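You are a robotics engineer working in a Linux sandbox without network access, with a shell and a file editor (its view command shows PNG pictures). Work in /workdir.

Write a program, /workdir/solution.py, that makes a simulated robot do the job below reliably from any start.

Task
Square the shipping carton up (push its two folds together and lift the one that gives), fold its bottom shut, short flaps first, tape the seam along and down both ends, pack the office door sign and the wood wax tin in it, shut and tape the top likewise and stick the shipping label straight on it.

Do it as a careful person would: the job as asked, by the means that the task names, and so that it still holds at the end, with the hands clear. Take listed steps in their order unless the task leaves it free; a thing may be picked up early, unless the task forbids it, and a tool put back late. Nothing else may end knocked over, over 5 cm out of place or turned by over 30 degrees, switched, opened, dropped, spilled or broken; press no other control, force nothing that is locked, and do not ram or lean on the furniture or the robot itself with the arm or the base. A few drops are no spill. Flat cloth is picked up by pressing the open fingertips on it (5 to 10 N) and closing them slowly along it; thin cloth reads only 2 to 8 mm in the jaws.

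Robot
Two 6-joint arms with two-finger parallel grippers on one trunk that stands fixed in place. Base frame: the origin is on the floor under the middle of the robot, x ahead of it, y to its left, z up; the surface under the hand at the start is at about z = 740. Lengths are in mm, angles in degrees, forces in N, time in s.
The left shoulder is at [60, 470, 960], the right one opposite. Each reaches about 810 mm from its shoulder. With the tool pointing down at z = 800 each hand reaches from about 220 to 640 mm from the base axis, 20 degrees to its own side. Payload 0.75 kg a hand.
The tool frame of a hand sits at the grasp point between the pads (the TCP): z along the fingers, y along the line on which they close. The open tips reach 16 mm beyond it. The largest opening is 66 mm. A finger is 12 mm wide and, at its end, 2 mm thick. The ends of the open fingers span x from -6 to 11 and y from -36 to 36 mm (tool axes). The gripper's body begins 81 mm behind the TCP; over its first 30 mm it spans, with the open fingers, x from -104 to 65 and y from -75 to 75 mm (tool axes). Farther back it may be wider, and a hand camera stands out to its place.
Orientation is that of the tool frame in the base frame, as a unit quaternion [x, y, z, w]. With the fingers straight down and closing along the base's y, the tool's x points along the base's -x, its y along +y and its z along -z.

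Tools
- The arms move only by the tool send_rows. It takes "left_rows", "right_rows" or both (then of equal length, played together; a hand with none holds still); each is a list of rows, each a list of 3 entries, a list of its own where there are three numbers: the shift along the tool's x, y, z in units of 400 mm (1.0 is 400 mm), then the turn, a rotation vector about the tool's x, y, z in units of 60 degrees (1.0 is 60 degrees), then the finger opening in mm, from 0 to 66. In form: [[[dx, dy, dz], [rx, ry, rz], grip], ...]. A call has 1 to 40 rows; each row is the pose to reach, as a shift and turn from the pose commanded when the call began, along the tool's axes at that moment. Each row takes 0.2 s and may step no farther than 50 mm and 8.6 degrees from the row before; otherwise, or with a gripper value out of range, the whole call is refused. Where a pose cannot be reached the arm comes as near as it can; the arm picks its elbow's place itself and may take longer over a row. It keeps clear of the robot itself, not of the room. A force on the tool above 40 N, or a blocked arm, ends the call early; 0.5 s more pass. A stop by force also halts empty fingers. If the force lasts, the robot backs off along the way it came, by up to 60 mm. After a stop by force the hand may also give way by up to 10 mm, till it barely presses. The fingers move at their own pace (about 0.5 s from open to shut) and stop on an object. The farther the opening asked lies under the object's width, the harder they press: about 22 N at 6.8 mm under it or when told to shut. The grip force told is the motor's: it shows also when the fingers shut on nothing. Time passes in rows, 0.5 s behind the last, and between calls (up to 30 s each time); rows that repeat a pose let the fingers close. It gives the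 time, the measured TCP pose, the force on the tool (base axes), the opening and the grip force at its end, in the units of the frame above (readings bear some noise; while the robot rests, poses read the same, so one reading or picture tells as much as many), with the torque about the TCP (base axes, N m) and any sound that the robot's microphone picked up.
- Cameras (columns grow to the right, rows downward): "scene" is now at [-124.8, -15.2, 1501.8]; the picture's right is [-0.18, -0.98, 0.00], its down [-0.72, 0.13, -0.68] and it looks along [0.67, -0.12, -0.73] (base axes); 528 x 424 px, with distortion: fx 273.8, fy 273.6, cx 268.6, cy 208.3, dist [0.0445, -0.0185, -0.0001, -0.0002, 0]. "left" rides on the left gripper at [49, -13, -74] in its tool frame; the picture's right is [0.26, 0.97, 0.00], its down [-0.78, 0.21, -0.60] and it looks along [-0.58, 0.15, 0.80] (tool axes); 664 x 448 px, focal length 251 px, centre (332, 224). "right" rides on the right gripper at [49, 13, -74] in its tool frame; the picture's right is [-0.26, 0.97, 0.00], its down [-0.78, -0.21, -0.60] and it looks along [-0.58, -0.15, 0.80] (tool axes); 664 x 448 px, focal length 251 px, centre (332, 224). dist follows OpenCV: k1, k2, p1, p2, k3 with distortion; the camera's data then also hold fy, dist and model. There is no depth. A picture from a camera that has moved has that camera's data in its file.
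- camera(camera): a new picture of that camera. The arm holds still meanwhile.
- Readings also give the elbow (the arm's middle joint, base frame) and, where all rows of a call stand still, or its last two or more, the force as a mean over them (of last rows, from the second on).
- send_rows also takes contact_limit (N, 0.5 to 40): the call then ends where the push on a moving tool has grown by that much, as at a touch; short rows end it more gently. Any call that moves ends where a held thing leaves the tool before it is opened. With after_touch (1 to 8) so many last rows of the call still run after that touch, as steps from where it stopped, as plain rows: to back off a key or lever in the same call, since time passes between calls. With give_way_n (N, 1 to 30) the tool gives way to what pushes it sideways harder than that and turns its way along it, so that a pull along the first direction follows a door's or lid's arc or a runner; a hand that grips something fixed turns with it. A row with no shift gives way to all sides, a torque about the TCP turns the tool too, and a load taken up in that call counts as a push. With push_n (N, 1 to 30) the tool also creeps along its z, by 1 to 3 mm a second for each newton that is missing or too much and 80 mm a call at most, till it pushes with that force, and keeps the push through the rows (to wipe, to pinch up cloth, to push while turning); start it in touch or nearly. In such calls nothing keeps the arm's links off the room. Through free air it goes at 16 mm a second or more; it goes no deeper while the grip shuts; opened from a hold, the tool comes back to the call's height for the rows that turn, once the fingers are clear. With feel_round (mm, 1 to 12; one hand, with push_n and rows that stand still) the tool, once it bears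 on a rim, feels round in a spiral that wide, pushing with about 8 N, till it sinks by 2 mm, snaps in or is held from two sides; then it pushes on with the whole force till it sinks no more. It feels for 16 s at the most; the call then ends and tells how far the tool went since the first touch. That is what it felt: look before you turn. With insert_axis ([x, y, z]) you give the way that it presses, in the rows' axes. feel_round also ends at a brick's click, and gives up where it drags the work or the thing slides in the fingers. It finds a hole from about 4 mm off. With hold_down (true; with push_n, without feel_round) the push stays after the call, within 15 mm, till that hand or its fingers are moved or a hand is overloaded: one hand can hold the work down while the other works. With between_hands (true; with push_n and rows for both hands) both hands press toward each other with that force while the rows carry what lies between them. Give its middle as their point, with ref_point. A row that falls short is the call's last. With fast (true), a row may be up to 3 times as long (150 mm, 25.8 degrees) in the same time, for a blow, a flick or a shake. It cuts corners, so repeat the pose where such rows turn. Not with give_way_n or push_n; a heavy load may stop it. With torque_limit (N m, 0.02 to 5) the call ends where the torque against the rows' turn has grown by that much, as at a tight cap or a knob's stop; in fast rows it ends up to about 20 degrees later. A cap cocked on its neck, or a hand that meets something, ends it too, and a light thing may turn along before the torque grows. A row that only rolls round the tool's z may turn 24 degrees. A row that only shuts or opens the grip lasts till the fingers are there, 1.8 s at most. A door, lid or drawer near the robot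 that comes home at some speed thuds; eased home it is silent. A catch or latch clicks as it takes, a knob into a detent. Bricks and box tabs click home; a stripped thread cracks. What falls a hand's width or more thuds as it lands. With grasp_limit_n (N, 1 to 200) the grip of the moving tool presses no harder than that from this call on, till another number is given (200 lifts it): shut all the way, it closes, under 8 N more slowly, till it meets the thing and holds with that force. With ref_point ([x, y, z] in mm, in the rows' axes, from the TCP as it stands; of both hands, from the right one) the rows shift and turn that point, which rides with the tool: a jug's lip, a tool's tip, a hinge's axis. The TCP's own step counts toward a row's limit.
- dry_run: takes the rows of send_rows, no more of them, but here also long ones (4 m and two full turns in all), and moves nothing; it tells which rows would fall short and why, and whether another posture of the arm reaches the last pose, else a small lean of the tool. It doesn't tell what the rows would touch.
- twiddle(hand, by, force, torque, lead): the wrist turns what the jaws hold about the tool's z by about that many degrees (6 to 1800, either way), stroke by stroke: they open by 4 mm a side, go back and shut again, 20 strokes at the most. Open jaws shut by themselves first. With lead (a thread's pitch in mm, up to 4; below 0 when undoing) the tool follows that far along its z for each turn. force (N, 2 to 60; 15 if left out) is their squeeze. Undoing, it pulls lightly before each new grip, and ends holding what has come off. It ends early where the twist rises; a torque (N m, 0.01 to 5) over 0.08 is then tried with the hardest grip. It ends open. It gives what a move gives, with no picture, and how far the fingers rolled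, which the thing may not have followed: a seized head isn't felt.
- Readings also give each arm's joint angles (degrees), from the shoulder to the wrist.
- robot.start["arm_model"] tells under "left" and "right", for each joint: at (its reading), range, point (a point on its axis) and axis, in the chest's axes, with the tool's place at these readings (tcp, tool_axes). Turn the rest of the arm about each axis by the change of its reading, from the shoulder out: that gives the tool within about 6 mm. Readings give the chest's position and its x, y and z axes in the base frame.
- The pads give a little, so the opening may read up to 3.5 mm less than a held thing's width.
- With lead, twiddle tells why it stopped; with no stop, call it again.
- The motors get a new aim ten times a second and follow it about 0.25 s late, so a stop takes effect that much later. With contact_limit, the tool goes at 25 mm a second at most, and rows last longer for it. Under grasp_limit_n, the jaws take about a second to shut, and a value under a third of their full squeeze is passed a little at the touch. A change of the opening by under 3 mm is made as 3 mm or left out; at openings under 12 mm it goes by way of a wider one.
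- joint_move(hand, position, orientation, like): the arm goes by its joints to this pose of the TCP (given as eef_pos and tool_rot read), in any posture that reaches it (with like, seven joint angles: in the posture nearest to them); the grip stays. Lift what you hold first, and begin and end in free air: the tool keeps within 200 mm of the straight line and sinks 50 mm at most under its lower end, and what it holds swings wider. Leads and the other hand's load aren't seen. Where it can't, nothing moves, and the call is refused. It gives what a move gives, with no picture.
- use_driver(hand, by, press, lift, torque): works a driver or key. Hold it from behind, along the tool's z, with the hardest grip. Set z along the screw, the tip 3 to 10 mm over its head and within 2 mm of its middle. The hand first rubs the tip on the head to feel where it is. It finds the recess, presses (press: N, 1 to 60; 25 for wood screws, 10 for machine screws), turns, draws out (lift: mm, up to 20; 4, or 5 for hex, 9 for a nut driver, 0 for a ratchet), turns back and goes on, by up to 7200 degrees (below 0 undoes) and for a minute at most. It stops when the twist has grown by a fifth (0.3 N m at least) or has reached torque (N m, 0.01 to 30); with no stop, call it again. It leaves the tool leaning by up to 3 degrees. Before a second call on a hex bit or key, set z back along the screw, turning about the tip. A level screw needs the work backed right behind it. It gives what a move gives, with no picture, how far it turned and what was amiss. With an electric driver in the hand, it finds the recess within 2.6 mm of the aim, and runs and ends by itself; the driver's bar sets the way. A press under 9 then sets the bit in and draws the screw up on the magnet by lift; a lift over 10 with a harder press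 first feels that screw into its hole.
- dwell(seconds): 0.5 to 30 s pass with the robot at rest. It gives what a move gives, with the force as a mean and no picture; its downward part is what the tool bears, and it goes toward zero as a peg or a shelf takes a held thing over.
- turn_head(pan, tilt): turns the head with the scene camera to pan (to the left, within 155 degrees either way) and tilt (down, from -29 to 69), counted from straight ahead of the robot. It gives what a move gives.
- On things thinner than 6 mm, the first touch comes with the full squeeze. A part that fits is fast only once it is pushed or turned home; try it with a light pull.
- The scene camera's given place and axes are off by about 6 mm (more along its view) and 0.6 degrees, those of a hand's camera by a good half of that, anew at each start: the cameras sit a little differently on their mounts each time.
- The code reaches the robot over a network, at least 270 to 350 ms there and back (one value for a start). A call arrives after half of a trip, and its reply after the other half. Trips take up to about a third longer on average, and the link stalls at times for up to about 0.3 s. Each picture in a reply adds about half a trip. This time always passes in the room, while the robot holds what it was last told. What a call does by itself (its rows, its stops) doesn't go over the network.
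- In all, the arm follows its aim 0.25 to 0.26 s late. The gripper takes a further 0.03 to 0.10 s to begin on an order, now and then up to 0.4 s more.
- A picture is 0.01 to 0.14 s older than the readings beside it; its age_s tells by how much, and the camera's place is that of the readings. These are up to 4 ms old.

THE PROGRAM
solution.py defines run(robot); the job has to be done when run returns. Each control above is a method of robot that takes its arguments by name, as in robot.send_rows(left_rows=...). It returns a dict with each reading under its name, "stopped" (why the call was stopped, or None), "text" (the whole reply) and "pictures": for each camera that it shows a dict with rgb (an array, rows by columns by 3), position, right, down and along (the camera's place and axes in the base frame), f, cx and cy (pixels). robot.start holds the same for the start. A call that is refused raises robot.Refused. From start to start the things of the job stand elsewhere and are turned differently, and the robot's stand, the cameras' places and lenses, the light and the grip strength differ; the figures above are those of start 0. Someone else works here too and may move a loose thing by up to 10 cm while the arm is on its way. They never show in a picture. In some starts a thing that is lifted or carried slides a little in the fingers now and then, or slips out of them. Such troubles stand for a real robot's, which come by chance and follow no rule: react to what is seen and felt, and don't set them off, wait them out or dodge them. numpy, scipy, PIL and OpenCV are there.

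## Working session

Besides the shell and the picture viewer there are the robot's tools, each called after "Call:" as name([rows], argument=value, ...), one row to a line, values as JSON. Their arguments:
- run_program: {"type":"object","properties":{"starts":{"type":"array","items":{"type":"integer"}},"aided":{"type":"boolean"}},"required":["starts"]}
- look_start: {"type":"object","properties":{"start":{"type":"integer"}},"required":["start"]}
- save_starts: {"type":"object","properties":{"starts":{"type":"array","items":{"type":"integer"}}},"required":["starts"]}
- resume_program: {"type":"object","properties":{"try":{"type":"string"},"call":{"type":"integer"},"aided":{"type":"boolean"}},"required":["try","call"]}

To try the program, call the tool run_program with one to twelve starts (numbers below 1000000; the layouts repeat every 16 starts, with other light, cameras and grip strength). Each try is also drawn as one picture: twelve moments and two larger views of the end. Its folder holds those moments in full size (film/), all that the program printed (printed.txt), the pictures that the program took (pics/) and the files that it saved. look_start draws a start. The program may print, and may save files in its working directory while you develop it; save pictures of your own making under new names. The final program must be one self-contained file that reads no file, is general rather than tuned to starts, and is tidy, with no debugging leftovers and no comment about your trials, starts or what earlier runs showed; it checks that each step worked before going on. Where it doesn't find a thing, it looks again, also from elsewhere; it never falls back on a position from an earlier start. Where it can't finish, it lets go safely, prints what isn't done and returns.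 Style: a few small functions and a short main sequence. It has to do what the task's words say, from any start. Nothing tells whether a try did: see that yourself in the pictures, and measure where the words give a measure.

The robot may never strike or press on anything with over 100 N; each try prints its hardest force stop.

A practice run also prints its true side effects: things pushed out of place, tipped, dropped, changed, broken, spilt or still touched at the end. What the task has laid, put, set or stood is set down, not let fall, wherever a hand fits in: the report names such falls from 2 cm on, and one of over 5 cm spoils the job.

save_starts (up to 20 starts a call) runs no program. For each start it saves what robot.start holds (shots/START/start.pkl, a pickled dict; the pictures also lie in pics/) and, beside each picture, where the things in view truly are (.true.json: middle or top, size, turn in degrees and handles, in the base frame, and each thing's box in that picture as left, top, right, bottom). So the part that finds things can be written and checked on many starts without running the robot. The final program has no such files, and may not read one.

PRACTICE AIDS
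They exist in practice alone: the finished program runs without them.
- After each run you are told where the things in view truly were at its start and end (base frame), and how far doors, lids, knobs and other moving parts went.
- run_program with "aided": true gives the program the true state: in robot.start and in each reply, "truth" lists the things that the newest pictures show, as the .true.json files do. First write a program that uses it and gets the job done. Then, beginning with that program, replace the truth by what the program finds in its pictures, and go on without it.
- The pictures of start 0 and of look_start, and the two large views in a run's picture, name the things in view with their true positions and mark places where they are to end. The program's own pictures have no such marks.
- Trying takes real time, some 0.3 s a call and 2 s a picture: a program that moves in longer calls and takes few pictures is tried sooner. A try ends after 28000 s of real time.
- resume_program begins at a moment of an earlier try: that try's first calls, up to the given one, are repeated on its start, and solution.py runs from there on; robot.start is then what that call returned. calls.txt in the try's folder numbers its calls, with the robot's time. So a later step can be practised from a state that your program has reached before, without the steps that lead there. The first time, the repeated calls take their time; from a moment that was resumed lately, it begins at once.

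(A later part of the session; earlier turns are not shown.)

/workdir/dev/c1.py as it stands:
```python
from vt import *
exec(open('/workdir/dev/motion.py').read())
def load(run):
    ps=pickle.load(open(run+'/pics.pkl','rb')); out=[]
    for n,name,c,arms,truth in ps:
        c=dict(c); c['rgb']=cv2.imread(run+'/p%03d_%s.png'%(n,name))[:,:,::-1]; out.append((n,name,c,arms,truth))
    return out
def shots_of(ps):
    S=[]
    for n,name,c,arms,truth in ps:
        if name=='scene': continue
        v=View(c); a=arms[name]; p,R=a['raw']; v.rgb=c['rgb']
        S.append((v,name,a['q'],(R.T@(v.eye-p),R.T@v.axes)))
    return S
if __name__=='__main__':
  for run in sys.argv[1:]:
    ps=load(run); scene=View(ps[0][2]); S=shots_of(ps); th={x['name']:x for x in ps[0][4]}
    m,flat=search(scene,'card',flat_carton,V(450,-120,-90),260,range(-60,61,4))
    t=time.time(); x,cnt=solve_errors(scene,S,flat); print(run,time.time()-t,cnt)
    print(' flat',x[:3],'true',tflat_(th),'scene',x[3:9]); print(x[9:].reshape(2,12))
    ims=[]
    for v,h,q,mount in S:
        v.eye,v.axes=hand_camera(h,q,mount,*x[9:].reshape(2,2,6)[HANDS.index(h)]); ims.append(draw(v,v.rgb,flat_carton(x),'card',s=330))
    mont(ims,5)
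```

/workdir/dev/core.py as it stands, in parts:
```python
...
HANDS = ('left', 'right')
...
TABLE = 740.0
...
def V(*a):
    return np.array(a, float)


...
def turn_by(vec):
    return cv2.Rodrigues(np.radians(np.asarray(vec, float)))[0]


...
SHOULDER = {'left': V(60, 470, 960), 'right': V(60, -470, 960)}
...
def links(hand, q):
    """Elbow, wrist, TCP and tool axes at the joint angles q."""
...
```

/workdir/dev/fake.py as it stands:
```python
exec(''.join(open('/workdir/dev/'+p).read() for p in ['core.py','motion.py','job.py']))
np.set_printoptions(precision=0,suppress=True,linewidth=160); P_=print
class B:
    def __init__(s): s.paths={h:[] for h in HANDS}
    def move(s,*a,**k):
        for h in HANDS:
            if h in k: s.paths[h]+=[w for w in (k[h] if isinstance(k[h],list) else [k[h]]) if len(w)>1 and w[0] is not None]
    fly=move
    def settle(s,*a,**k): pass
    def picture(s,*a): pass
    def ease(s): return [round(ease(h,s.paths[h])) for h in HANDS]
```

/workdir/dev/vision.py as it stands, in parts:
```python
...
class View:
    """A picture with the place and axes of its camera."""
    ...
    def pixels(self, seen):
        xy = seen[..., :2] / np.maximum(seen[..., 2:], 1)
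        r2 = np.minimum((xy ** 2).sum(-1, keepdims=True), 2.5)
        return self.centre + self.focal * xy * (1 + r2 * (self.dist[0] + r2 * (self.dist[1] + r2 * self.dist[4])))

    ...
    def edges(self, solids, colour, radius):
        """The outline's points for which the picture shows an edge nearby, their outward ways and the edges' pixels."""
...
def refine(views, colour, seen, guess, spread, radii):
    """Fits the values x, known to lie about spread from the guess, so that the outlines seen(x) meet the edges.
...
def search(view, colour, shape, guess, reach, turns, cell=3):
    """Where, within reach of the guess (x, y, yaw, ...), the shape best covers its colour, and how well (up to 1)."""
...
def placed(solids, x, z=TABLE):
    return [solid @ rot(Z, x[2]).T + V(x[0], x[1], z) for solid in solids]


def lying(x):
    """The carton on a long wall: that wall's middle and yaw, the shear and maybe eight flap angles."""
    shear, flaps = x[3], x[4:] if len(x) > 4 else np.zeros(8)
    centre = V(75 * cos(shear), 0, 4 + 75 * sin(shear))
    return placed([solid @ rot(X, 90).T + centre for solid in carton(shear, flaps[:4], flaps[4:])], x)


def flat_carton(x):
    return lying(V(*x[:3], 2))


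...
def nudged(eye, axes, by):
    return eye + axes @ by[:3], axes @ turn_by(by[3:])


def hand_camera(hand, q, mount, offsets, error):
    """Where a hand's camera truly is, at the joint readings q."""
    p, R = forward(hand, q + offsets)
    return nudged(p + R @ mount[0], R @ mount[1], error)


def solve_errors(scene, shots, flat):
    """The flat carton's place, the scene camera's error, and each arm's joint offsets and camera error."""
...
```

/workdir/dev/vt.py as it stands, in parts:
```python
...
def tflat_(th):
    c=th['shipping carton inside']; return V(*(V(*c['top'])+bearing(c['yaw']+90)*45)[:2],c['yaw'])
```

View /tmp/m.png

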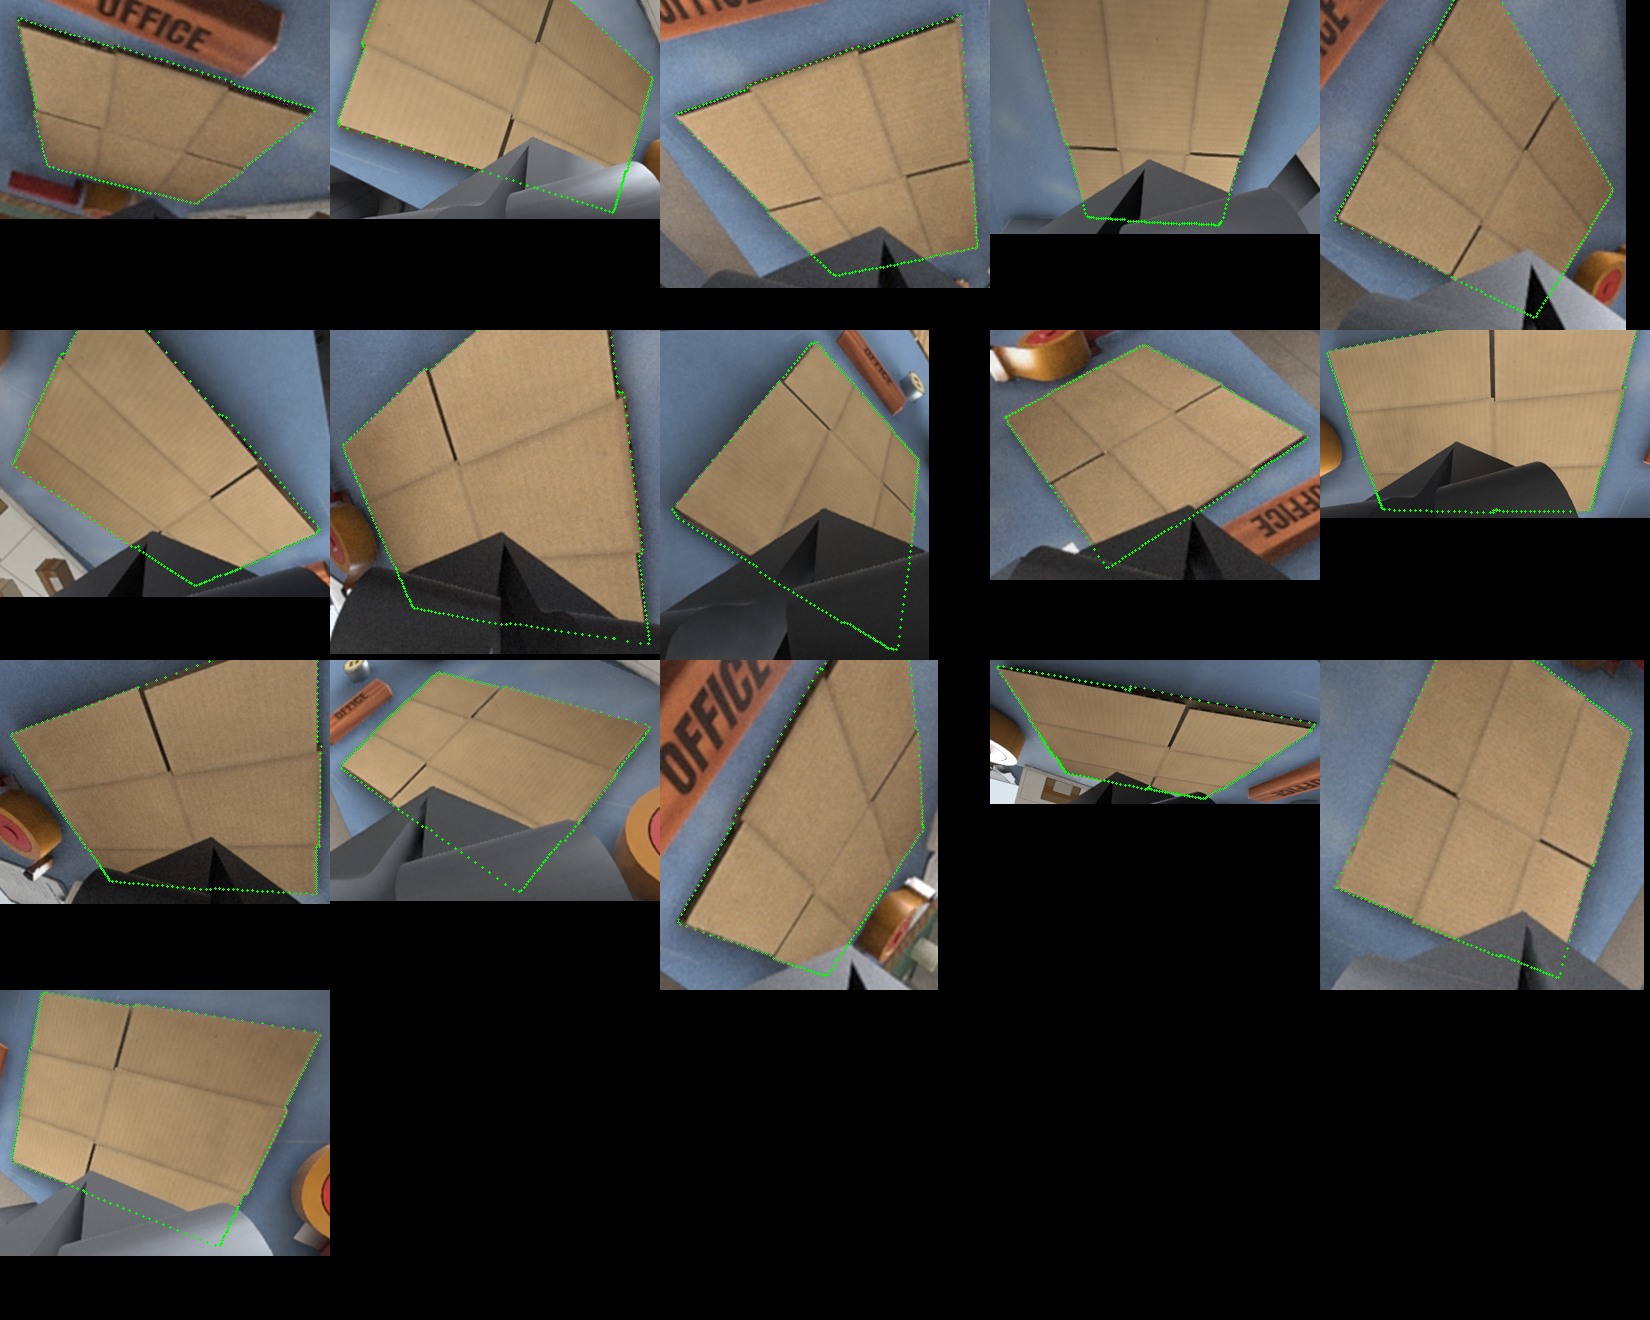

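```bash
cd /workdir/dev; cat > c2.py <<'EOF'
from c1 import *
def gravity(hand,q):
    def U(q):
        e,w,p,R=links(hand,q); return 1.5*e[2]+1.0*w[2]+1.0*(p-100*R[:,2])[2]
    return np.array([-(U(q+d)-U(q-d))/np.radians(.2)/100 for d in np.eye(6)*.1])
for run in sys.argv[1:]:
    ps=load(run); scene=View(ps[0][2]); S=shots_of(ps); th={x['name']:x for x in ps[0][4]}
    m,flat=search(scene,'card',flat_carton,V(450,-120,-90),260,range(-60,61,4))
    x0,cnt=solve_errors(scene,S,flat); print(run,sum(cnt))
    tf=tflat_(th)
    G=[gravity(h,q) for v,h,q,m in S]
    prev={h:ps[0][3][h]['q'] for h in HANDS}; D=[]
    for v,h,q,m in S: D.append(np.sign(q-prev[h])); prev[h]=q
    for mode in ('none','grav','sign','dir','gs'):
        def extra(k,y):
            return {'none':0,'grav':y[:6]*G[k],'sign':y[6:]*np.tanh(G[k]*10),'dir':y[6:]*D[k],'gs':y[:6]*G[k]+y[6:]*np.tanh(G[k]*10)}[mode]
        def seen(x):
            solids=flat_carton(x); cams=[nudged(scene.eye,scene.axes,x[3:9])]
            for k,(v,h,q,mount) in enumerate(S):
                o,e=x[9:33].reshape(2,2,6)[HANDS.index(h)]
                cams.append(hand_camera(h,q,mount,o+extra(k,x[33:]),e))
            return [[(s-eye)@ax for s in solids] for eye,ax in cams]
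        spread=[30,30,3]+[6,6,9,.6,.6,.6]+[1.2,1.2,1.5,2.5,2.5,3.5,3,3,4,.4,.4,.4]*2+[.3,.2,.3,1,1,1]+[.5]*6
        x,c=refine([scene]+[s[0] for s in S],'card',seen,np.r_[flat,np.zeros(42)],spread,(50,35,20,10,5,3,2,2))
        print('  ',mode,sum(c),'flat err',x[:3]-tf,'L',x[9:18],'R',x[21:30]); 
        if mode!='none': print('        ',np.array2string(x[33:],precision=2))
EOF
python3 c2.py ../runs/063_start6 ../runs/063_start8 ../runs/063_start12 ../runs/063_start9
```

```text
../runs/063_start6 1985
   none 1984 flat err [-4.5  1.2 -0.3] L [-0.6  0.   0.1  2.3  0.7 -2.9 -2.   2.9 -6.3] R [-0.8 -0.1 -0.3  2.5  2.6  5.6 -0.2 -1.4  4.1]
   grav 1988 flat err [-4.8  1.1 -0.2] L [-0.6 -0.  -0.   2.3  0.6 -2.9 -2.   2.8 -6.4] R [-0.8 -0.1 -0.5  2.5  2.6  5.5 -0.3 -1.7  4. ]
         [-0.    0.    0.03  0.09  0.01  0.    0.    0.    0.    0.    0.    0.  ]
   sign 1993 flat err [-4.6  1.1 -0.3] L [-0.6  0.   0.1  2.3  0.7 -2.9 -1.9  2.9 -6.3] R [-0.8 -0.1 -0.3  2.5  2.6  5.6 -0.2 -1.5  4.1]
         [ 0.    0.    0.    0.    0.    0.    0.   -0.02 -0.02  0.05  0.01  0.  ]
   dir 1991 flat err [-4.3  1.  -0.2] L [-0.6 -0.   0.1  2.3  0.7 -2.9 -2.   2.4 -6.1] R [-0.8 -0.2 -0.3  2.5  2.6  5.5 -0.2 -1.5  4.5]
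         [ 0.    0.    0.    0.    0.    0.    0.01  0.02  0.02  0.    0.   -0.01]
   gs 2012 flat err [-4.4  0.8 -0.2] L [-0.6  0.1  0.   2.3  0.6 -2.9 -2.   2.5 -6.4] R [-0.8 -0.1 -0.4  2.5  2.6  5.5 -0.2 -1.4  4.3]
         [ 0.   -0.    0.02  0.04 -0.17  0.    0.   -0.   -0.04  0.01  0.09  0.  ]
../runs/063_start8 1730
   none 1729 flat err [ 4.7 -5.9 -0.2] L [-0.3 -0.4  0.4  2.2 -2.8  0.8 -2.1  0.2 -6.6] R [-0.4 -0.2  0.1 -1.4 -0.7  1.6 -0.9  0.6  2.4]
   grav 1787 flat err [ 6.1 -6.9 -0.3] L [-0.3 -0.2  0.2  2.2 -2.9  0.6 -2.3  0.5 -6.7] R [-0.5 -0.1  0.2 -1.4 -0.9  1.4 -0.1  0.8  2. ]
         [ 0.   -0.   -0.   -0.26 -0.21 -0.    0.    0.    0.    0.    0.    0.  ]
   sign 1768 flat err [ 5.6 -6.8 -0.3] L [-0.3 -0.3  0.3  2.2 -2.8  0.6 -2.4  0.3 -6.3] R [-0.4 -0.1  0.1 -1.4 -0.8  1.5 -0.4  0.9  1.9]
         [ 0.    0.    0.    0.    0.    0.    0.   -0.06  0.05 -0.09 -0.07 -0.  ]
   dir 1761 flat err [ 5.2 -5.9 -0.3] L [-0.3 -0.2  0.1  2.2 -2.7  0.6 -1.6  0.1 -7.5] R [-0.4 -0.2  0.1 -1.4 -0.7  1.6 -1.1  0.7  2.9]
         [0.   0.   0.   0.   0.   0.   0.02 0.01 0.05 0.03 0.04 0.07]
   gs 1798 flat err [ 6.4 -6.9 -0.2] L [-0.4 -0.1  0.1  2.2 -2.9  0.6 -2.4  0.9 -6.5] R [-0.6  0.   0.1 -1.4 -0.9  1.4  0.1  0.7  1.9]
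         [ 0.   -0.01  0.    0.22 -0.29 -0.    0.   -0.01  0.03 -0.25  0.01 -0.  ]
../runs/063_start12 1744
   none 1751 flat err [5.8 7.  0.7] L [-0.6 -0.  -0.1 -0.5  0.7 -1.1  0.5 -1.8  1.1] R [ 0.  -0.3 -0.1  2.1 -2.2  3.9 -3.7  0.4  2.7]
   grav 1750 flat err [4.8 7.3 0.8] L [-0.5 -0.1 -0.1 -0.5  0.6 -1.   0.3 -2.   0.2] R [ 0.1 -0.3 -0.1  2.  -2.4  4.  -3.1  0.3  0.9]
         [ 0.    0.01  0.03 -0.2  -0.15  0.    0.    0.    0.    0.    0.    0.  ]
   sign 1753 flat err [5.6 7.  0.7] L [-0.6  0.  -0.  -0.5  0.6 -1.1  0.5 -1.7  0.9] R [ 0.1 -0.1 -0.1  2.1 -2.3  4.  -3.3  0.   1.2]
         [ 0.    0.    0.    0.    0.    0.    0.   -0.02 -0.02 -0.08 -0.04  0.  ]
   dir 1753 flat err [5.1 6.9 0.7] L [-0.5  0.  -0.1 -0.4  0.7 -1.2  0.5 -2.   0.6] R [ 0.1 -0.3  0.1  2.1 -2.3  4.  -3.4  0.   0.9]
         [0.   0.   0.   0.   0.   0.   0.   0.05 0.01 0.07 0.01 0.04]
   gs 1747 flat err [4.8 7.1 0.7] L [-0.5 -0.1 -0.  -0.5  0.5 -1.1  0.4 -2.1  0.6] R [ 0.1 -0.2 -0.1  2.1 -2.4  4.  -3.2  0.4  0.6]
         [ 0.    0.    0.03 -0.01 -0.19  0.    0.   -0.04 -0.01 -0.1   0.01  0.  ]
../runs/063_start9 1801
   none 1800 flat err [-0.9 -1.8 -0.4] L [ 1.   0.  -0.  -3.   0.5  3.1 -0.9 -0.6 -8. ] R [-0.6 -0.1 -0.4  1.3  2.2 -0.8  4.3  2.1  4.8]
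   grav 1824 flat err [-2.2 -1.1 -0.5] L [ 1.  -0.2  0.1 -3.   0.5  3.1 -0.6  0.  -8. ] R [-0.5 -0.2 -0.3  1.4  2.3 -0.6  3.1  2.   4.8]
         [0.   0.01 0.   0.25 0.21 0.   0.   0.   0.   0.   0.   0.  ]
   sign 1808 flat err [-1.4 -1.4 -0.4] L [ 1.  -0.   0.  -3.   0.5  3.1 -0.7 -0.4 -8.1] R [-0.6 -0.2 -0.3  1.3  2.2 -0.7  3.9  2.   5. ]
         [ 0.    0.    0.    0.    0.    0.    0.   -0.03 -0.03  0.04  0.06  0.  ]
   dir 1857 flat err [ 0.3 -2.1 -0.5] L [ 0.9  0.2 -0.2 -3.   0.5  3.  -0.7 -0.3 -8. ] R [-0.7 -0.1 -0.5  1.3  2.2 -0.8  4.1  2.1  5.1]
         [ 0.    0.    0.    0.    0.    0.   -0.03  0.02  0.05  0.01 -0.02 -0.01]
   gs 1862 flat err [-1.8 -1.3 -0.5] L [ 1.  -0.1  0.1 -3.   0.5  3.  -0.7  0.2 -7.9] R [-0.5  0.  -0.5  1.4  2.3 -0.7  4.1  2.1  4.5]
         [ 0.   -0.    0.01  0.85  0.16  0.    0.   -0.01 -0.04 -0.31 -0.01  0.  ]
```

```bash
cd /workdir/dev; cat > c3.py <<'EOF'
from c1 import *
def resid(views,seen,r=3):
    return [((v.pixels(w@np.vstack(s))-px)*n).sum(1) for v,s in zip(views,seen) for w,n,px in [v.edges(s,'card',r)]]
for run in sys.argv[1:]:
    ps=load(run); scene=View(ps[0][2]); S=shots_of(ps); th={x['name']:x for x in ps[0][4]}
    m,flat=search(scene,'card',flat_carton,V(450,-120,-90),260,range(-60,61,4))
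    tf=tflat_(th); print(run,{k:v for k,v in ps[1][2].items() if k in('f','cx','cy','age_s','dist')})
    for mode in ('none','lens','size','both'):
        def seen(x):
            y=x[33:]*(mode in('lens','both')); z=x[39:]*(mode in('size','both'))
            solids=lying(V(0,0,0,2)); solids=placed([(s-V(75,0,TABLE))*(1+z[:3]/V(185,126,12))+V(75,0,z[3]) for s in solids],x)
            cams=[nudged(scene.eye,scene.axes,x[3:9])]; out=[[(s-cams[0][0])@cams[0][1] for s in solids]]
            for k,(v,h,q,mount) in enumerate(S):
                i=HANDS.index(h); o,e=x[9:33].reshape(2,2,6)[i]; eye,ax=hand_camera(h,q,mount,o,e); f,cx,cy=y[3*i:3*i+3]/100
                K=np.array([[1+f,0,0],[0,1+f,0],[cx,cy,1]]); out.append([(s-eye)@ax@K for s in solids])
            return out
        spread=[30,30,3]+[6,6,9,.6,.6,.6]+[1.2,1.2,1.5,2.5,2.5,3.5,3,3,4,.4,.4,.4]*2+[2]*6+[2,2,2,2]
        views=[scene]+[s[0] for s in S]
        x,c=refine(views,'card',seen,np.r_[flat,np.zeros(40)],spread,(50,35,20,10,5,3,2,2))
        e=np.concatenate(resid(views,seen(x)))
        print('  ',mode,sum(c),len(e),'mad %.2f mean %.2f'%(np.median(abs(e)),e.mean()),'flat err',x[:3]-tf,'L',x[9:18],'R',x[21:30]); 
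        if mode!='none': print('        ',np.array2string(x[33:],precision=2))
EOF
python3 c3.py ../runs/063_start6 ../runs/063_start8 ../runs/063_start12 ../runs/063_start9
```

```text
../runs/063_start6 {'f': 250.7, 'cx': 332.0, 'cy': 224.0, 'age_s': 0.03}
   none 1984 2086 mad 0.27 mean 0.02 flat err [-4.5  1.2 -0.3] L [-0.6  0.   0.1  2.3  0.7 -2.9 -2.   2.9 -6.3] R [-0.8 -0.1 -0.3  2.5  2.6  5.6 -0.2 -1.4  4.1]
   lens 1999 2091 mad 0.24 mean 0.02 flat err [-4.7  2.2 -0.2] L [-0.6  0.   0.1  2.3  0.7 -3.  -1.5  0.4 -0.6] R [-0.7 -0.2 -0.3  2.5  2.6  5.6 -0.2 -1.1  1.5]
         [-1.41 -0.08 -0.63  0.94  0.23  0.59  0.    0.    0.    0.  ]
   size 2001 2086 mad 0.25 mean 0.01 flat err [-3.9  0.4 -0.3] L [-0.6 -0.1  0.1  2.3  0.7 -3.  -1.8  2.8 -5.6] R [-0.9 -0.3 -0.3  2.5  2.7  5.5 -0.5 -1.5  3.6]
         [ 0.    0.    0.    0.    0.    0.    0.12  0.5  -0.34  1.51]
   both 2013 2094 mad 0.24 mean 0.02 flat err [-4.4  1.8 -0.2] L [-0.6 -0.1  0.2  2.3  0.7 -3.  -1.3  0.5 -0.1] R [-0.7 -0.3 -0.3  2.5  2.7  5.5 -0.4 -1.   1.4]
         [-1.27 -0.19 -0.55  1.    0.2   0.54  0.01  0.29 -0.62  1.54]
../runs/063_start8 {'f': 250.7, 'cx': 332.0, 'cy': 224.0, 'age_s': 0.101}
   none 1729 1926 mad 0.22 mean 0.08 flat err [ 4.7 -5.9 -0.2] L [-0.3 -0.4  0.4  2.2 -2.8  0.8 -2.1  0.2 -6.6] R [-0.4 -0.2  0.1 -1.4 -0.7  1.6 -0.9  0.6  2.4]
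   lens 1762 1920 mad 0.21 mean 0.07 flat err [ 4.6 -6.7 -0.2] L [-0.2 -0.4  0.3  2.2 -2.8  0.7 -1.7 -0.4 -3.6] R [-0.4 -0.2  0.2 -1.4 -0.8  1.6 -0.5  0.3  4.6]
         [-0.72 -0.28 -0.45 -0.92 -0.65 -0.33  0.    0.    0.    0.  ]
   size 1833 1949 mad 0.23 mean 0.06 flat err [ 4.6 -5.8 -0.3] L [-0.2 -0.   0.1  2.2 -2.8  0.7 -1.6  0.2 -4.6] R [-0.3 -0.1  0.3 -1.4 -0.9  1.7 -0.4 -0.8  4.4]
         [ 0.    0.    0.    0.    0.    0.   -0.98 -0.46 -2.19 -0.16]
   both 1839 1945 mad 0.22 mean 0.05 flat err [ 4.7 -6.4 -0.2] L [-0.2  0.1  0.   2.2 -2.8  0.6 -1.3  0.5 -5.1] R [-0.3 -0.1  0.3 -1.4 -1.   1.6 -0.2 -0.5  4.9]
         [-0.72 -0.61  0.17 -1.11 -0.28 -0.73  0.45  0.51 -2.5  -0.03]
../runs/063_start12 {'f': 250.7, 'cx': 332.0, 'cy': 224.0, 'age_s': 0.02}
   none 1751 1877 mad 0.23 mean 0.06 flat err [5.8 7.  0.7] L [-0.6 -0.  -0.1 -0.5  0.7 -1.1  0.5 -1.8  1.1] R [ 0.  -0.3 -0.1  2.1 -2.2  3.9 -3.7  0.4  2.7]
   lens 1757 1891 mad 0.26 mean 0.04 flat err [5.6 7.6 0.7] L [-0.6 -0.  -0.  -0.5  0.6 -1.1  0.6 -2.1  1.6] R [ 0.1 -0.4 -0.1  2.1 -2.2  3.9 -3.7 -0.3  2.3]
         [-0.08  0.24 -0.49  0.06  0.08 -0.08  0.    0.    0.    0.  ]
   size 1800 1859 mad 0.22 mean 0.04 flat err [5.7 7.5 0.6] L [-0.6  0.2 -0.2 -0.5  0.7 -1.2  0.6 -1.  -0.4] R [ 0.1 -0.3 -0.1  2.1 -2.3  4.1 -3.4  0.3  1.5]
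         [ 0.    0.    0.    0.    0.    0.    0.64  0.72 -2.39  1.26]
   both 1805 1865 mad 0.21 mean 0.02 flat err [5.5 7.4 0.6] L [-0.5  0.2 -0.2 -0.5  0.7 -1.3  0.7 -1.  -0.9] R [ 0.1 -0.1 -0.1  2.1 -2.3  4.1 -3.8  0.1  0.9]
         [-0.45  0.01 -0.62 -0.51  0.08 -0.78  1.71  1.53 -2.19  0.99]
../runs/063_start9 {'f': 250.7, 'cx': 332.0, 'cy': 224.0, 'age_s': 0.04}
   none 1800 2035 mad 0.27 mean 0.04 flat err [-0.9 -1.8 -0.4] L [ 1.   0.  -0.  -3.   0.5  3.1 -0.9 -0.6 -8. ] R [-0.6 -0.1 -0.4  1.3  2.2 -0.8  4.3  2.1  4.8]
   lens 1798 2043 mad 0.28 mean 0.02 flat err [-1.1 -1.8 -0.4] L [ 1.   0.  -0.  -3.   0.5  3.1 -0.7 -1.4 -6.4] R [-0.6 -0.1 -0.4  1.3  2.2 -0.8  4.3  1.8  4.7]
         [-0.34 -0.07 -0.58  0.08  0.11 -0.15  0.    0.    0.    0.  ]
   size 1873 2041 mad 0.28 mean -0.00 flat err [-1.9 -1.5 -0.4] L [ 1.  -0.2  0.  -3.   0.6  3.2 -0.4 -0.  -7.4] R [-0.5 -0.3 -0.4  1.3  2.4 -0.7  3.4  3.   4.5]
         [ 0.    0.    0.    0.    0.    0.   -0.27 -0.47 -0.48  3.05]
   both 1881 2044 mad 0.29 mean -0.01 flat err [-1.9 -1.5 -0.4] L [ 1.  -0.2  0.  -3.   0.6  3.2 -0.3 -0.2 -7.3] R [-0.5 -0.3 -0.4  1.3  2.4 -0.7  3.1  3.   4.3]
         [-0.34  0.18 -0.49 -0.25  0.06 -0.28  0.26 -0.03 -0.3   3.  ]
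```

```bash
cd /workdir/dev; cat > c4.py <<'EOF'
from c1 import *
from c3 import resid
for run in ['../runs/063_start%d'%k for k in (6,8,12,9)]:
    ps=load(run); scene=View(ps[0][2]); S=shots_of(ps); th={x['name']:x for x in ps[0][4]}
    m,flat=search(scene,'card',flat_carton,V(450,-120,-90),260,range(-60,61,4))
    tf=tflat_(th); print(run)
    for mode in ('none','truth','truth+base','truth+base+rot'):
        def seen(x):
            solids=flat_carton(x)
            cams=[nudged(scene.eye,scene.axes,x[3:9])]; out=[[(s-cams[0][0])@cams[0][1] for s in solids]]
            for k,(v,h,q,mount) in enumerate(S):
                i=HANDS.index(h); o,e=x[9:33].reshape(2,2,6)[i]; eye,ax=hand_camera(h,q,mount,o,e)
                if 'rot' in mode: R=turn_by(V(*x[39+2*i:41+2*i],0)); eye=SHOULDER[h]+R@(eye-SHOULDER[h]); ax=R@ax
                if 'base' in mode: eye=eye+x[33+3*i:36+3*i]
                out.append([(s-eye)@ax for s in solids])
            return out
        spread=([30,30,3] if mode=='none' else [.3,.3,.3])+[6,6,9,.6,.6,.6]+[1.2,1.2,1.5,2.5,2.5,3.5,3,3,4,.4,.4,.4]*2+[6]*6+[.6]*4
        views=[scene]+[s[0] for s in S]
        x,c=refine(views,'card',seen,np.r_[flat if mode=='none' else tf,np.zeros(40)],spread,(50,35,20,10,5,3,2,2))
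        e=np.concatenate(resid(views,seen(x)))
        print('  %15s'%mode,sum(c),len(e),'mad %.3f'%(np.median(abs(e))),x[:3]-tf,'L',x[9:18],'R',x[21:30]); 
        print('        ',x[3:9],x[33:])
EOF
sed -i 's/^for run in sys.argv\[1:\]:/for run in sys.argv[1:] if __name__=="__main__" else []:/' c3.py; python3 c4.py
```

```text
../runs/063_start6
             none 1984 2086 mad 0.268 [-4.5  1.2 -0.3] L [-0.6  0.   0.1  2.3  0.7 -2.9 -2.   2.9 -6.3] R [-0.8 -0.1 -0.3  2.5  2.6  5.6 -0.2 -1.4  4.1]
         [-2.5  0.5 -5.6  0.6 -0.  -0.3] [0. 0. 0. 0. 0. 0. 0. 0. 0. 0.]
            truth 1887 2090 mad 0.305 [-0.6 -0.1 -0.3] L [-0.8 -0.   0.   2.3  0.6 -3.  -1.9  1.9 -3.4] R [-1.1 -0.3 -0.5  2.4  2.6  5.3 -0.4 -1.8  7. ]
         [-1.7 -0.6 -3.6  0.7  0.  -0.4] [0. 0. 0. 0. 0. 0. 0. 0. 0. 0.]
       truth+base 2004 2088 mad 0.271 [-0.   0.  -0.1] L [-0.6 -0.3  0.2  2.3  0.7 -2.9 -1.6  2.1 -3.3] R [-0.5 -0.2 -0.3  2.5  2.6  5.6 -0.3 -1.6  4.1]
         [-1.5 -0.8 -3.3  0.7  0.  -0.5] [ 3.8  0.6 -3.6  5.5 -3.6 -0.3  0.   0.   0.   0. ]
   truth+base+rot 2033 2084 mad 0.234 [-0. -0. -0.] L [-0.6 -0.2  0.2  2.3  0.7 -3.  -1.6  2.  -2.5] R [-1.  -0.1 -0.5  2.4  2.7  5.2 -0.4 -2.2  3.4]
         [-1.4 -0.8 -3.3  0.7 -0.  -0.5] [ 3.   0.7 -5.1  5.1 -1.9 -0.2 -0.2 -0.   0.4  0.3]
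../runs/063_start8
             none 1729 1926 mad 0.218 [ 4.7 -5.9 -0.2] L [-0.3 -0.4  0.4  2.2 -2.8  0.8 -2.1  0.2 -6.6] R [-0.4 -0.2  0.1 -1.4 -0.7  1.6 -0.9  0.6  2.4]
         [ 0.8  1.6 -3.2 -0.1  0.2  0.8] [0. 0. 0. 0. 0. 0. 0. 0. 0. 0.]
            truth 1691 1914 mad 0.309 [ 0.2 -0.3  0.2] L [ -0.3  -0.4   0.6   2.2  -2.7   1.1  -1.3  -0.2 -12.1] R [ 0.4 -0.2  0.1 -1.4 -0.7  1.8 -1.6 -0.5  2.5]
         [-0.9  2.7 -6.1 -0.2 -0.   0.7] [0. 0. 0. 0. 0. 0. 0. 0. 0. 0.]
       truth+base 1786 1928 mad 0.197 [ 0.  -0.   0.1] L [-0.4 -0.5  0.3  2.2 -2.8  0.9 -1.7  1.  -6.8] R [ 0.1  0.   0.1 -1.4 -0.9  1.6 -0.3 -0.6  3. ]
         [-1.   2.8 -6.3 -0.2 -0.   0.7] [-5.9  5.1 -2.6 -2.1  2.9  2.9  0.   0.   0.   0. ]
   truth+base+rot 1788 1941 mad 0.193 [ 0.  -0.   0.1] L [-0.5 -0.3  0.2  2.2 -2.8  0.9 -1.5  1.5 -7.2] R [ 0.3  0.2  0.2 -1.4 -1.   1.8 -0.2  0.2  2.8]
         [-1.   2.8 -6.4 -0.2 -0.   0.7] [-6.4  5.2 -4.  -3.2  2.   1.1 -0.2 -0.1  0.  -0.5]
../runs/063_start12
             none 1751 1877 mad 0.234 [5.8 7.  0.7] L [-0.6 -0.  -0.1 -0.5  0.7 -1.1  0.5 -1.8  1.1] R [ 0.  -0.3 -0.1  2.1 -2.2  3.9 -3.7  0.4  2.7]
         [ 0.9  0.7  7.5  0.1 -0.5 -0.6] [0. 0. 0. 0. 0. 0. 0. 0. 0. 0.]
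            truth 1512 1764 mad 0.270 [0.2 0.3 0.1] L [ 0.1 -0.  -0.2 -0.5  0.6 -1.   0.5 -2.6  3.6] R [-0.   0.4  0.4  2.1 -2.4  4.8 -0.1  5.6 -5. ]
         [ 2.   2.5  4.5  0.  -0.1 -0.2] [0. 0. 0. 0. 0. 0. 0. 0. 0. 0.]
       truth+base 1762 1892 mad 0.248 [0. 0. 0.] L [ 0.3 -0.3 -0.1 -0.4  0.7 -0.9  0.6 -1.9  2.6] R [-0.2 -0.2 -0.1  2.1 -2.3  4.3 -3.3 -1.1  1.5]
         [ 2.   2.5  4.4  0.  -0.1 -0.1] [ 1.9 -0.2 -2.9 -7.8 -5.8  0.9  0.   0.   0.   0. ]
   truth+base+rot 1803 1895 mad 0.204 [ 0.  0. -0.] L [ 0.1 -0.  -0.2 -0.5  0.6 -1.2  0.7 -2.1  2.6] R [-0.1  0.1 -0.1  2.1 -2.4  4.6 -3.6 -0.3  0.9]
         [ 1.9  2.5  4.3  0.  -0.1 -0.1] [ 0.8 -0.1 -4.3 -8.3 -5.8 -0.5 -0.3  0.1  0.  -0.4]
../runs/063_start9
             none 1800 2035 mad 0.274 [-0.9 -1.8 -0.4] L [ 1.   0.  -0.  -3.   0.5  3.1 -0.9 -0.6 -8. ] R [-0.6 -0.1 -0.4  1.3  2.2 -0.8  4.3  2.1  4.8]
         [ 2.1  1.  -1.2  0.2  0.3  0.2] [0. 0. 0. 0. 0. 0. 0. 0. 0. 0.]
            truth 1789 2031 mad 0.299 [-0.4 -0.4 -0.3] L [ 0.9  0.   0.  -3.   0.5  3.1 -0.7 -0.4 -8.7] R [-0.5 -0.2 -0.4  1.4  2.2 -0.9  4.2  2.   5.7]
         [ 1.8  0.8 -1.   0.2  0.2  0.2] [0. 0. 0. 0. 0. 0. 0. 0. 0. 0.]
       truth+base 1874 2050 mad 0.269 [-0.  0. -0.] L [ 0.9 -0.1 -0.1 -3.   0.5  3.5 -1.2 -0.3 -6.8] R [ 0.1 -0.3 -0.4  1.4  2.4 -0.6  3.   2.7  4. ]
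         [ 2.   0.8 -0.4  0.2  0.2  0. ] [ 0.1  3.1 -2.3  5.1 -2.6 -2.8  0.   0.   0.   0. ]
   truth+base+rot 1881 2051 mad 0.243 [-0.   0.  -0.1] L [ 0.8 -0.4  0.  -3.   0.5  3.2 -1.5 -0.3 -6.6] R [ 0.1 -0.4 -0.4  1.4  2.4 -0.5  3.   2.7  4. ]
         [ 2.   0.8 -0.5  0.2  0.2  0. ] [-0.2  2.  -0.5  5.5 -2.5 -1.9  0.1  0.3 -0.1  0.1]
```

```bash
cd /workdir; cat dev/lay.py; python3 dev/lay.py; ls /tmp/*.png | head -30; cat /tmp/reg.py; cat /tmp/t1.py
```

```text
import json,glob,numpy as np,cv2
W=[]
for s in range(16):
    th={}
    for f in glob.glob(f'/workdir/shots/{s}/pics/*.true.json'):
        t=json.load(open(f))
        for x in (t if isinstance(t,list) else t['things']): th[x['name']]=x
    k=.36; im=np.full((260,400,3),255,np.uint8)
    P=lambda x,y:(int((400-y)*k),int((850-x)*k))
    def rect(c,sz,yaw,col,off=(0,0)):
        u=np.array([np.cos(np.radians(yaw)),np.sin(np.radians(yaw))]); v=np.array([-u[1],u[0]]); c=np.array(c[:2])+u*off[0]+v*off[1]
        cv2.polylines(im,[np.array([P(*(c+u*a*sz[0]/2+v*b*sz[1]/2)) for a,b in((1,1),(1,-1),(-1,-1),(-1,1))])],True,col,1,cv2.LINE_AA)
    for x in range(200,900,100): cv2.line(im,P(x,400),P(x,-720),(230,230,230))
    for y in range(-700,500,100): cv2.line(im,P(850,y),P(130,y),(230,230,230) if y else (170,170,170))
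    cv2.circle(im,P(60,470),int(590*k),(200,200,255)); cv2.circle(im,P(60,470),int(737*k),(200,200,255)); cv2.circle(im,P(60,-470),int(590*k),(200,255,200)); cv2.circle(im,P(60,-470),int(737*k),(200,255,200))
    for n,x in th.items():
        if n=='shipping carton': rect(x['centre'],(370,253),x['yaw'],(30,120,180),(75,0))
        elif 'size' in x and 'centre' in x: rect(x['centre'],x['size'],x['yaw'],(0,0,200) if 'gun' in n else (0,0,0))
    import sys; sys.path.insert(0,'/workdir/dev'); from ov import load,unproj
    c=load(f'/workdir/shots/{s}/pics/000_scene.png'); I=c['rgb'].astype(float); m=((I[...,2]>I[...,0]*1.15)&(I[...,2]>60)&(I[...,2]<235)).astype(np.uint8)
    m=cv2.morphologyEx(m,cv2.MORPH_OPEN,np.ones((3,3)))
    for u in range(0,528,4):
        r=np.nonzero(m[:,u])[0]
        if len(r):
            p=unproj(c,[u,r[-1]+.5],740)[0]
            if p[0]<600: cv2.circle(im,P(*p[:2]),1,(255,0,0))
    cv2.putText(im,str(s),(3,14),0,.5,(0,0,0)); im[0]=0; im[:,0]=0; W.append(im)
cv2.imwrite('/tmp/m.png',np.vstack([np.hstack(W[i:i+4]) for i in range(0,16,4)]))
/tmp/all.png
/tmp/m.png
/tmp/n.png
exec(open('/workdir/dev/fake.py').read())
def tape_ease(box,pitch):
    g=Taper.__new__(Taper); g.box=box; g.bias=np.zeros(3); g.axes,g.point=rot(Y,-pitch)@frame(-Z,-Y),V(-43.4,-17,0)
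    st=[(200,60,100),(155,-48,135),(122,-48,135,-7),(122,-4,130,-7),(120,30,118,-7),(104,12,100,0,-7),(40,12,80,0,-7),(-40,12,70,0,-7),(-100,12,55,0,-7),(-150,12,42,0,-7),(-122,-55,28,7),(-150,-55,28),(-175,-45,40),(-170,10,55),(-120,70,70)]
    P=[g.pose(*s) for s in st]
    return ease('right',P),int(np.argmin([ease('right',[p]) for p in P]))
def left_ease(box):
    R = frame(-Z + bearing(box.yaw - 65), -bearing(box.yaw + 25))
    P=[on_long_flaps(box,a,1,r)['left'] for a,r in((-22,150),(-48,72),(20,58),(60,58),(100,58))]+[pushing('left', box(-55, 0, -3), leaning(box,'left',38), -Z * 14),pushing('left',box(0,54,-3),R,-Z*14)]
    return ease('left',P),int(np.argmin([ease('left',[p]) for p in P]))
if __name__=='__main__':
  for z in (847,921):
    for yaw in (-30,-40,-50,-60,-70):
        print(z,yaw)
        for x in (330,370,410):
            print('  ',x,' '.join('%3d:%-2d/%3d:%d |'%(*min(tape_ease(Pose(x,y,yaw,z),p) for p in (36,50)),*left_ease(Pose(x,y,yaw,z))) for y in (-20,-50,-80,-110,-140,-170)))
exec(open('/workdir/dev/vt.py').read())
ims=[]; E={}
for d in sorted(glob.glob('shots/*'),key=lambda s:int(s[6:])):
    st=pickle.load(open(d+'/start.pkl','rb')); th=truths(d); v=View(st['pictures']['scene']); out=d[6:]; t0=time.time()
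    tp=lambda n,o=0:V(*th[n]['centre'][:2],th[n]['yaw']+o) if n in th else None
    f=None
    for name,col,shape,guess,reach,turns,true,per in (('flat','card',flat_carton,(450,-120,-90),260,range(-60,61,4),tflat_(th) if 'shipping carton inside' in th else None,360),('sign','wood',sign_shape,(420,150,0),260,range(0,180,6),tp('office door sign'),180),('tin','lid',tin_shape,(420,150,0),260,[0],tp('wood wax tin'),1),
        ('gun','gun',gun_shape,(480,-520,10),200,range(-50,51,4),tp('red tape gun'),360),('label','paper',label_shape,(580,130,0),140,range(-60,61,5),tp('shipping label',90),360)):
        m,x=search(v,col,shape,V(*guess),reach,turns)
        x,n=refine([v],col,lambda x:[[v.sees(s) for s in shape(x)]],x,(15,15,8),(4,3,2,2))
        if true is None: continue
        e=x-true; e[2]=wrap(e[2],per)
        if name=='flat': f=e*V(1,1,0)
        E.setdefault(name,[]).append(np.r_[e-(f if name!='flat' and f is not None else 0),m,n])
        if abs(e).max()>18: print(d,name,m,e,n)
        if int(d[6:])<4: ims.append(draw(v,st['pictures']['scene']['rgb'],shape(x),col,330))
print(time.time()-t0)
for k,e in E.items():
    with np.printoptions(precision=2): print(k,len(e),np.median(e,0),np.percentile(e,8,0),np.percentile(e,92,0))
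mont(ims,5)
```

View /tmp/m.png

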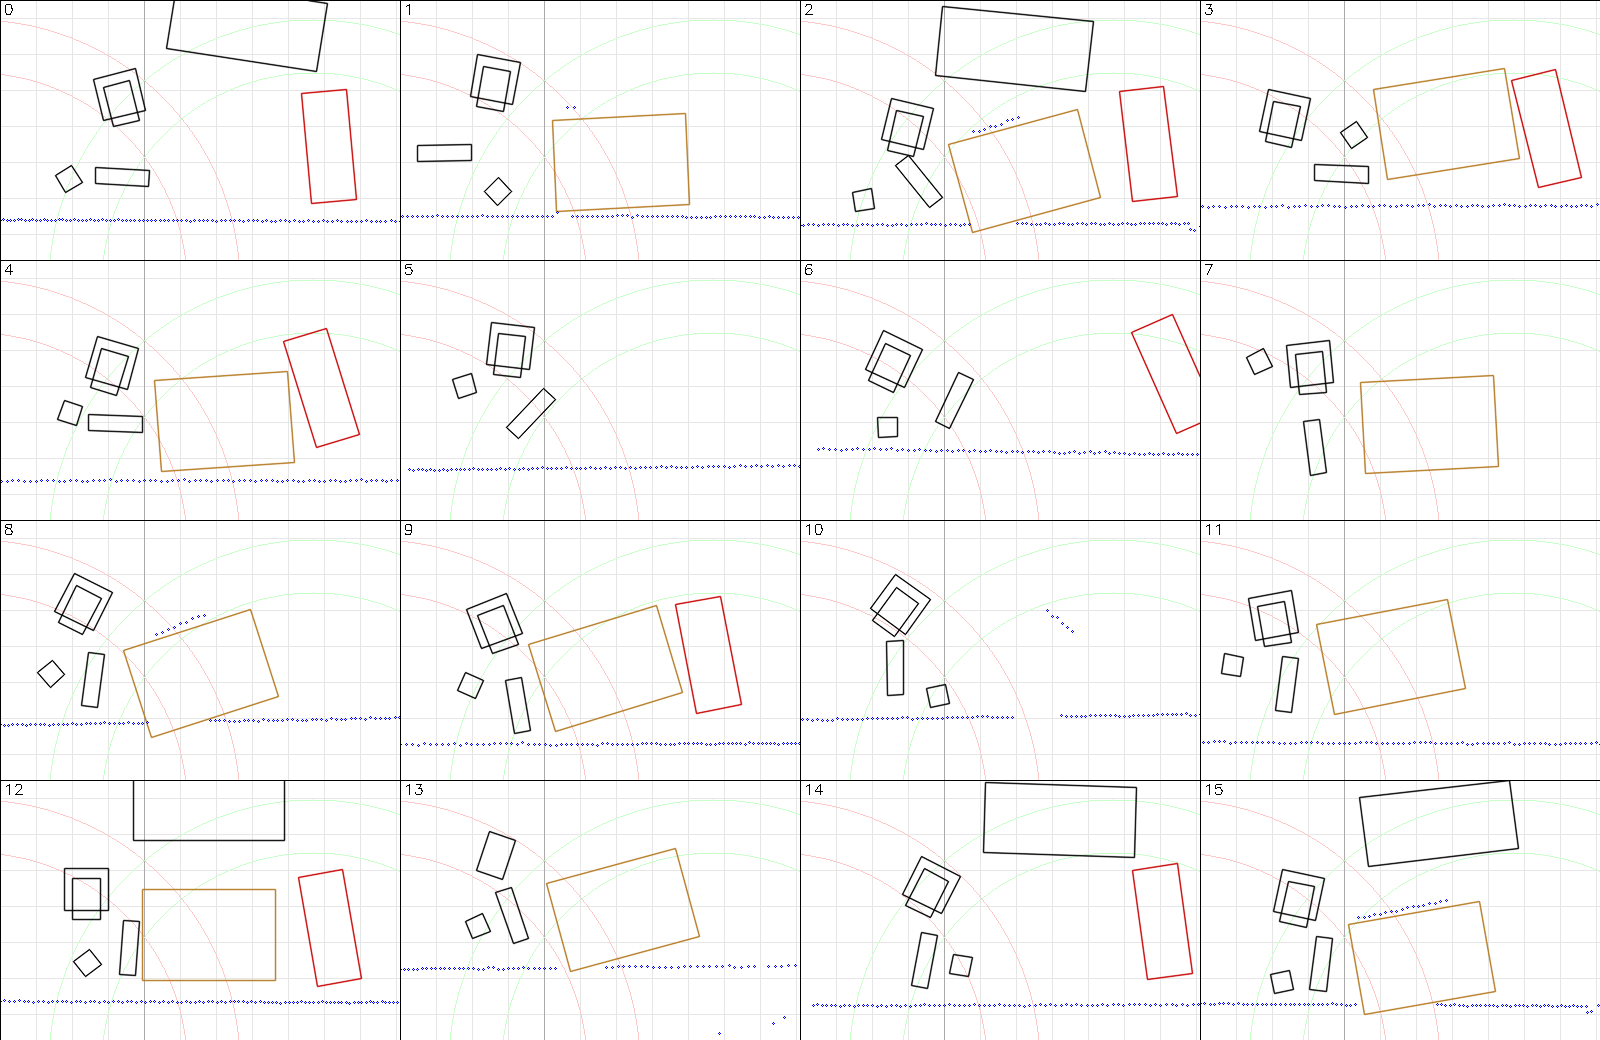

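```bash
cd /workdir; cat dev/fake.py; cat dev/m1.py; ls runs | tail -50 | tr '\n' ' '; grep -l "pics" -r runs/*/calls.txt | head -1; cat dev/ov.py
```

```text
exec(''.join(open('/workdir/dev/'+p).read() for p in ['core.py','motion.py','job.py']))
np.set_printoptions(precision=0,suppress=True,linewidth=160); P_=print
class B:
    def __init__(s): s.paths={h:[] for h in HANDS}
    def move(s,*a,**k):
        for h in HANDS:
            if h in k: s.paths[h]+=[w for w in (k[h] if isinstance(k[h],list) else [k[h]]) if len(w)>1 and w[0] is not None]
    fly=move
    def settle(s,*a,**k): pass
    def picture(s,*a): pass
    def ease(s): return [round(ease(h,s.paths[h])) for h in HANDS]
def shift(b,name,goal,size):
    p=tpose(name); R=min((frame(-Z,p.v*s) for s in(1,-1)),key=lambda R:norm(turn_of(R.T@DOWN)))
    b.fly(left=(p(0,0,100),R,66)); b.move(left=(p(0,0,45),)); b.settle('left'); b.picture('left'); b.move(left=(p(0,0,21),),step=10)
    b.move(left=(None,None,0),hold=3); b.move(left=(p(0,0,90),)); b.move(left=(goal(0,0,90),DOWN)); b.move(left=(goal(0,0,35),)); b.settle('left')
    b.move(left=(goal(0,0,22),),step=6); b.move(left=(None,None,66),hold=2); b.move(left=(goal(0,0,120),))
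def run(robot):
    b=begin(robot); known(b,9); edge=235
    g=tpose('red tape gun')
    b.fly(left=(*REST['left'],66),right=(*REST['right'],66)); b.picture('scene')
    shift(b,'office door sign',Pose(330,310,0),0)
    shift(b,'wood wax tin',Pose(300,400,0),0); b.picture('scene')
    things=np.vstack([g.outline(-154,154,-62,62),tpose('label feeder').outline(-60,60,-83,60)])
    for k in range(3):
        flat=tflat(); room=opening_room(flat,things,edge); P_('flat',flat.o,flat.yaw,room)
        if room>12: break
        goal=opening_place(flat,things,edge); P_('goal',goal.o,goal.yaw,opening_room(goal,things,edge))
        drag(b,flat,goal); b.picture('scene')
    square_up(b,flat); b.picture('scene'); full()
019_start11 020_start11 021_start9 022_start9 023_start9 024_start9 025_start9 026_start9 027_start9 028_start9 029_start9 030_start9 031_start9 032_start9 033_start9 034_start9 035_start9 036_start9 037_start9 038_start9 039_start9 040_start9 041_start1 041_start12 041_start9 042_start12 042_start9 043_start9 044_start9 045_start9 046_start9 047_start9 048_start9 049_start9 050_start9 051_start9 052_start9 053_start9 054_start9 055_start9 056_start9 057_start9 058_start9 059_start9 060_start9 061_start9 063_start12 063_start6 063_start8 063_start9 import json,numpy as np,cv2,sys
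def load(f):
    c=json.load(open(f.replace('.png','.json'))); c={k:(np.array(v) if isinstance(v,list) else v) for k,v in c.items()}
    c['rgb']=cv2.imread(f)[:,:,::-1].copy(); return c
def proj(c,P):
    P=np.atleast_2d(P)-c['position']; x=P@c['right']/(P@c['along']); y=P@c['down']/(P@c['along'])
    if 'dist' in c:
        k1,k2,p1,p2,k3=c['dist']; r=x*x+y*y; s=1+k1*r+k2*r*r+k3*r**3
        x,y=x*s+2*p1*x*y+p2*(r+2*x*x),y*s+p1*(r+2*y*y)+2*p2*x*y
    return np.c_[c['cx']+c['f']*x,c['cy']+c.get('fy',c['f'])*y]
def unproj(c,uv,z):
    uv=np.atleast_2d(uv).astype(float)
    x=(uv[:,0]-c['cx'])/c['f']; y=(uv[:,1]-c['cy'])/c.get('fy',c['f'])
    if 'dist' in c:
        K=np.array([[c['f'],0,c['cx']],[0,c['fy'],c['cy']],[0,0,1]])
        x,y=cv2.undistortPoints(uv[:,None],K,c['dist'])[:,0].T
    d=np.outer(x,c['right'])+np.outer(y,c['down'])+c['along']
    return c['position']+d*((z-c['position'][2])/d[:,2])[:,None]
def ortho(c,z,x0,x1,y0,y1,s=1):
    X,Y=np.meshgrid(np.arange(x1,x0,-1/s),np.arange(y1,y0,-1/s),indexing='ij')
    uv=proj(c,np.c_[X.ravel(),Y.ravel(),np.full(X.size,z)]).astype(np.float32).reshape(*X.shape,2)
    return cv2.remap(c['rgb'],uv[...,0],uv[...,1],cv2.INTER_CUBIC)
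```

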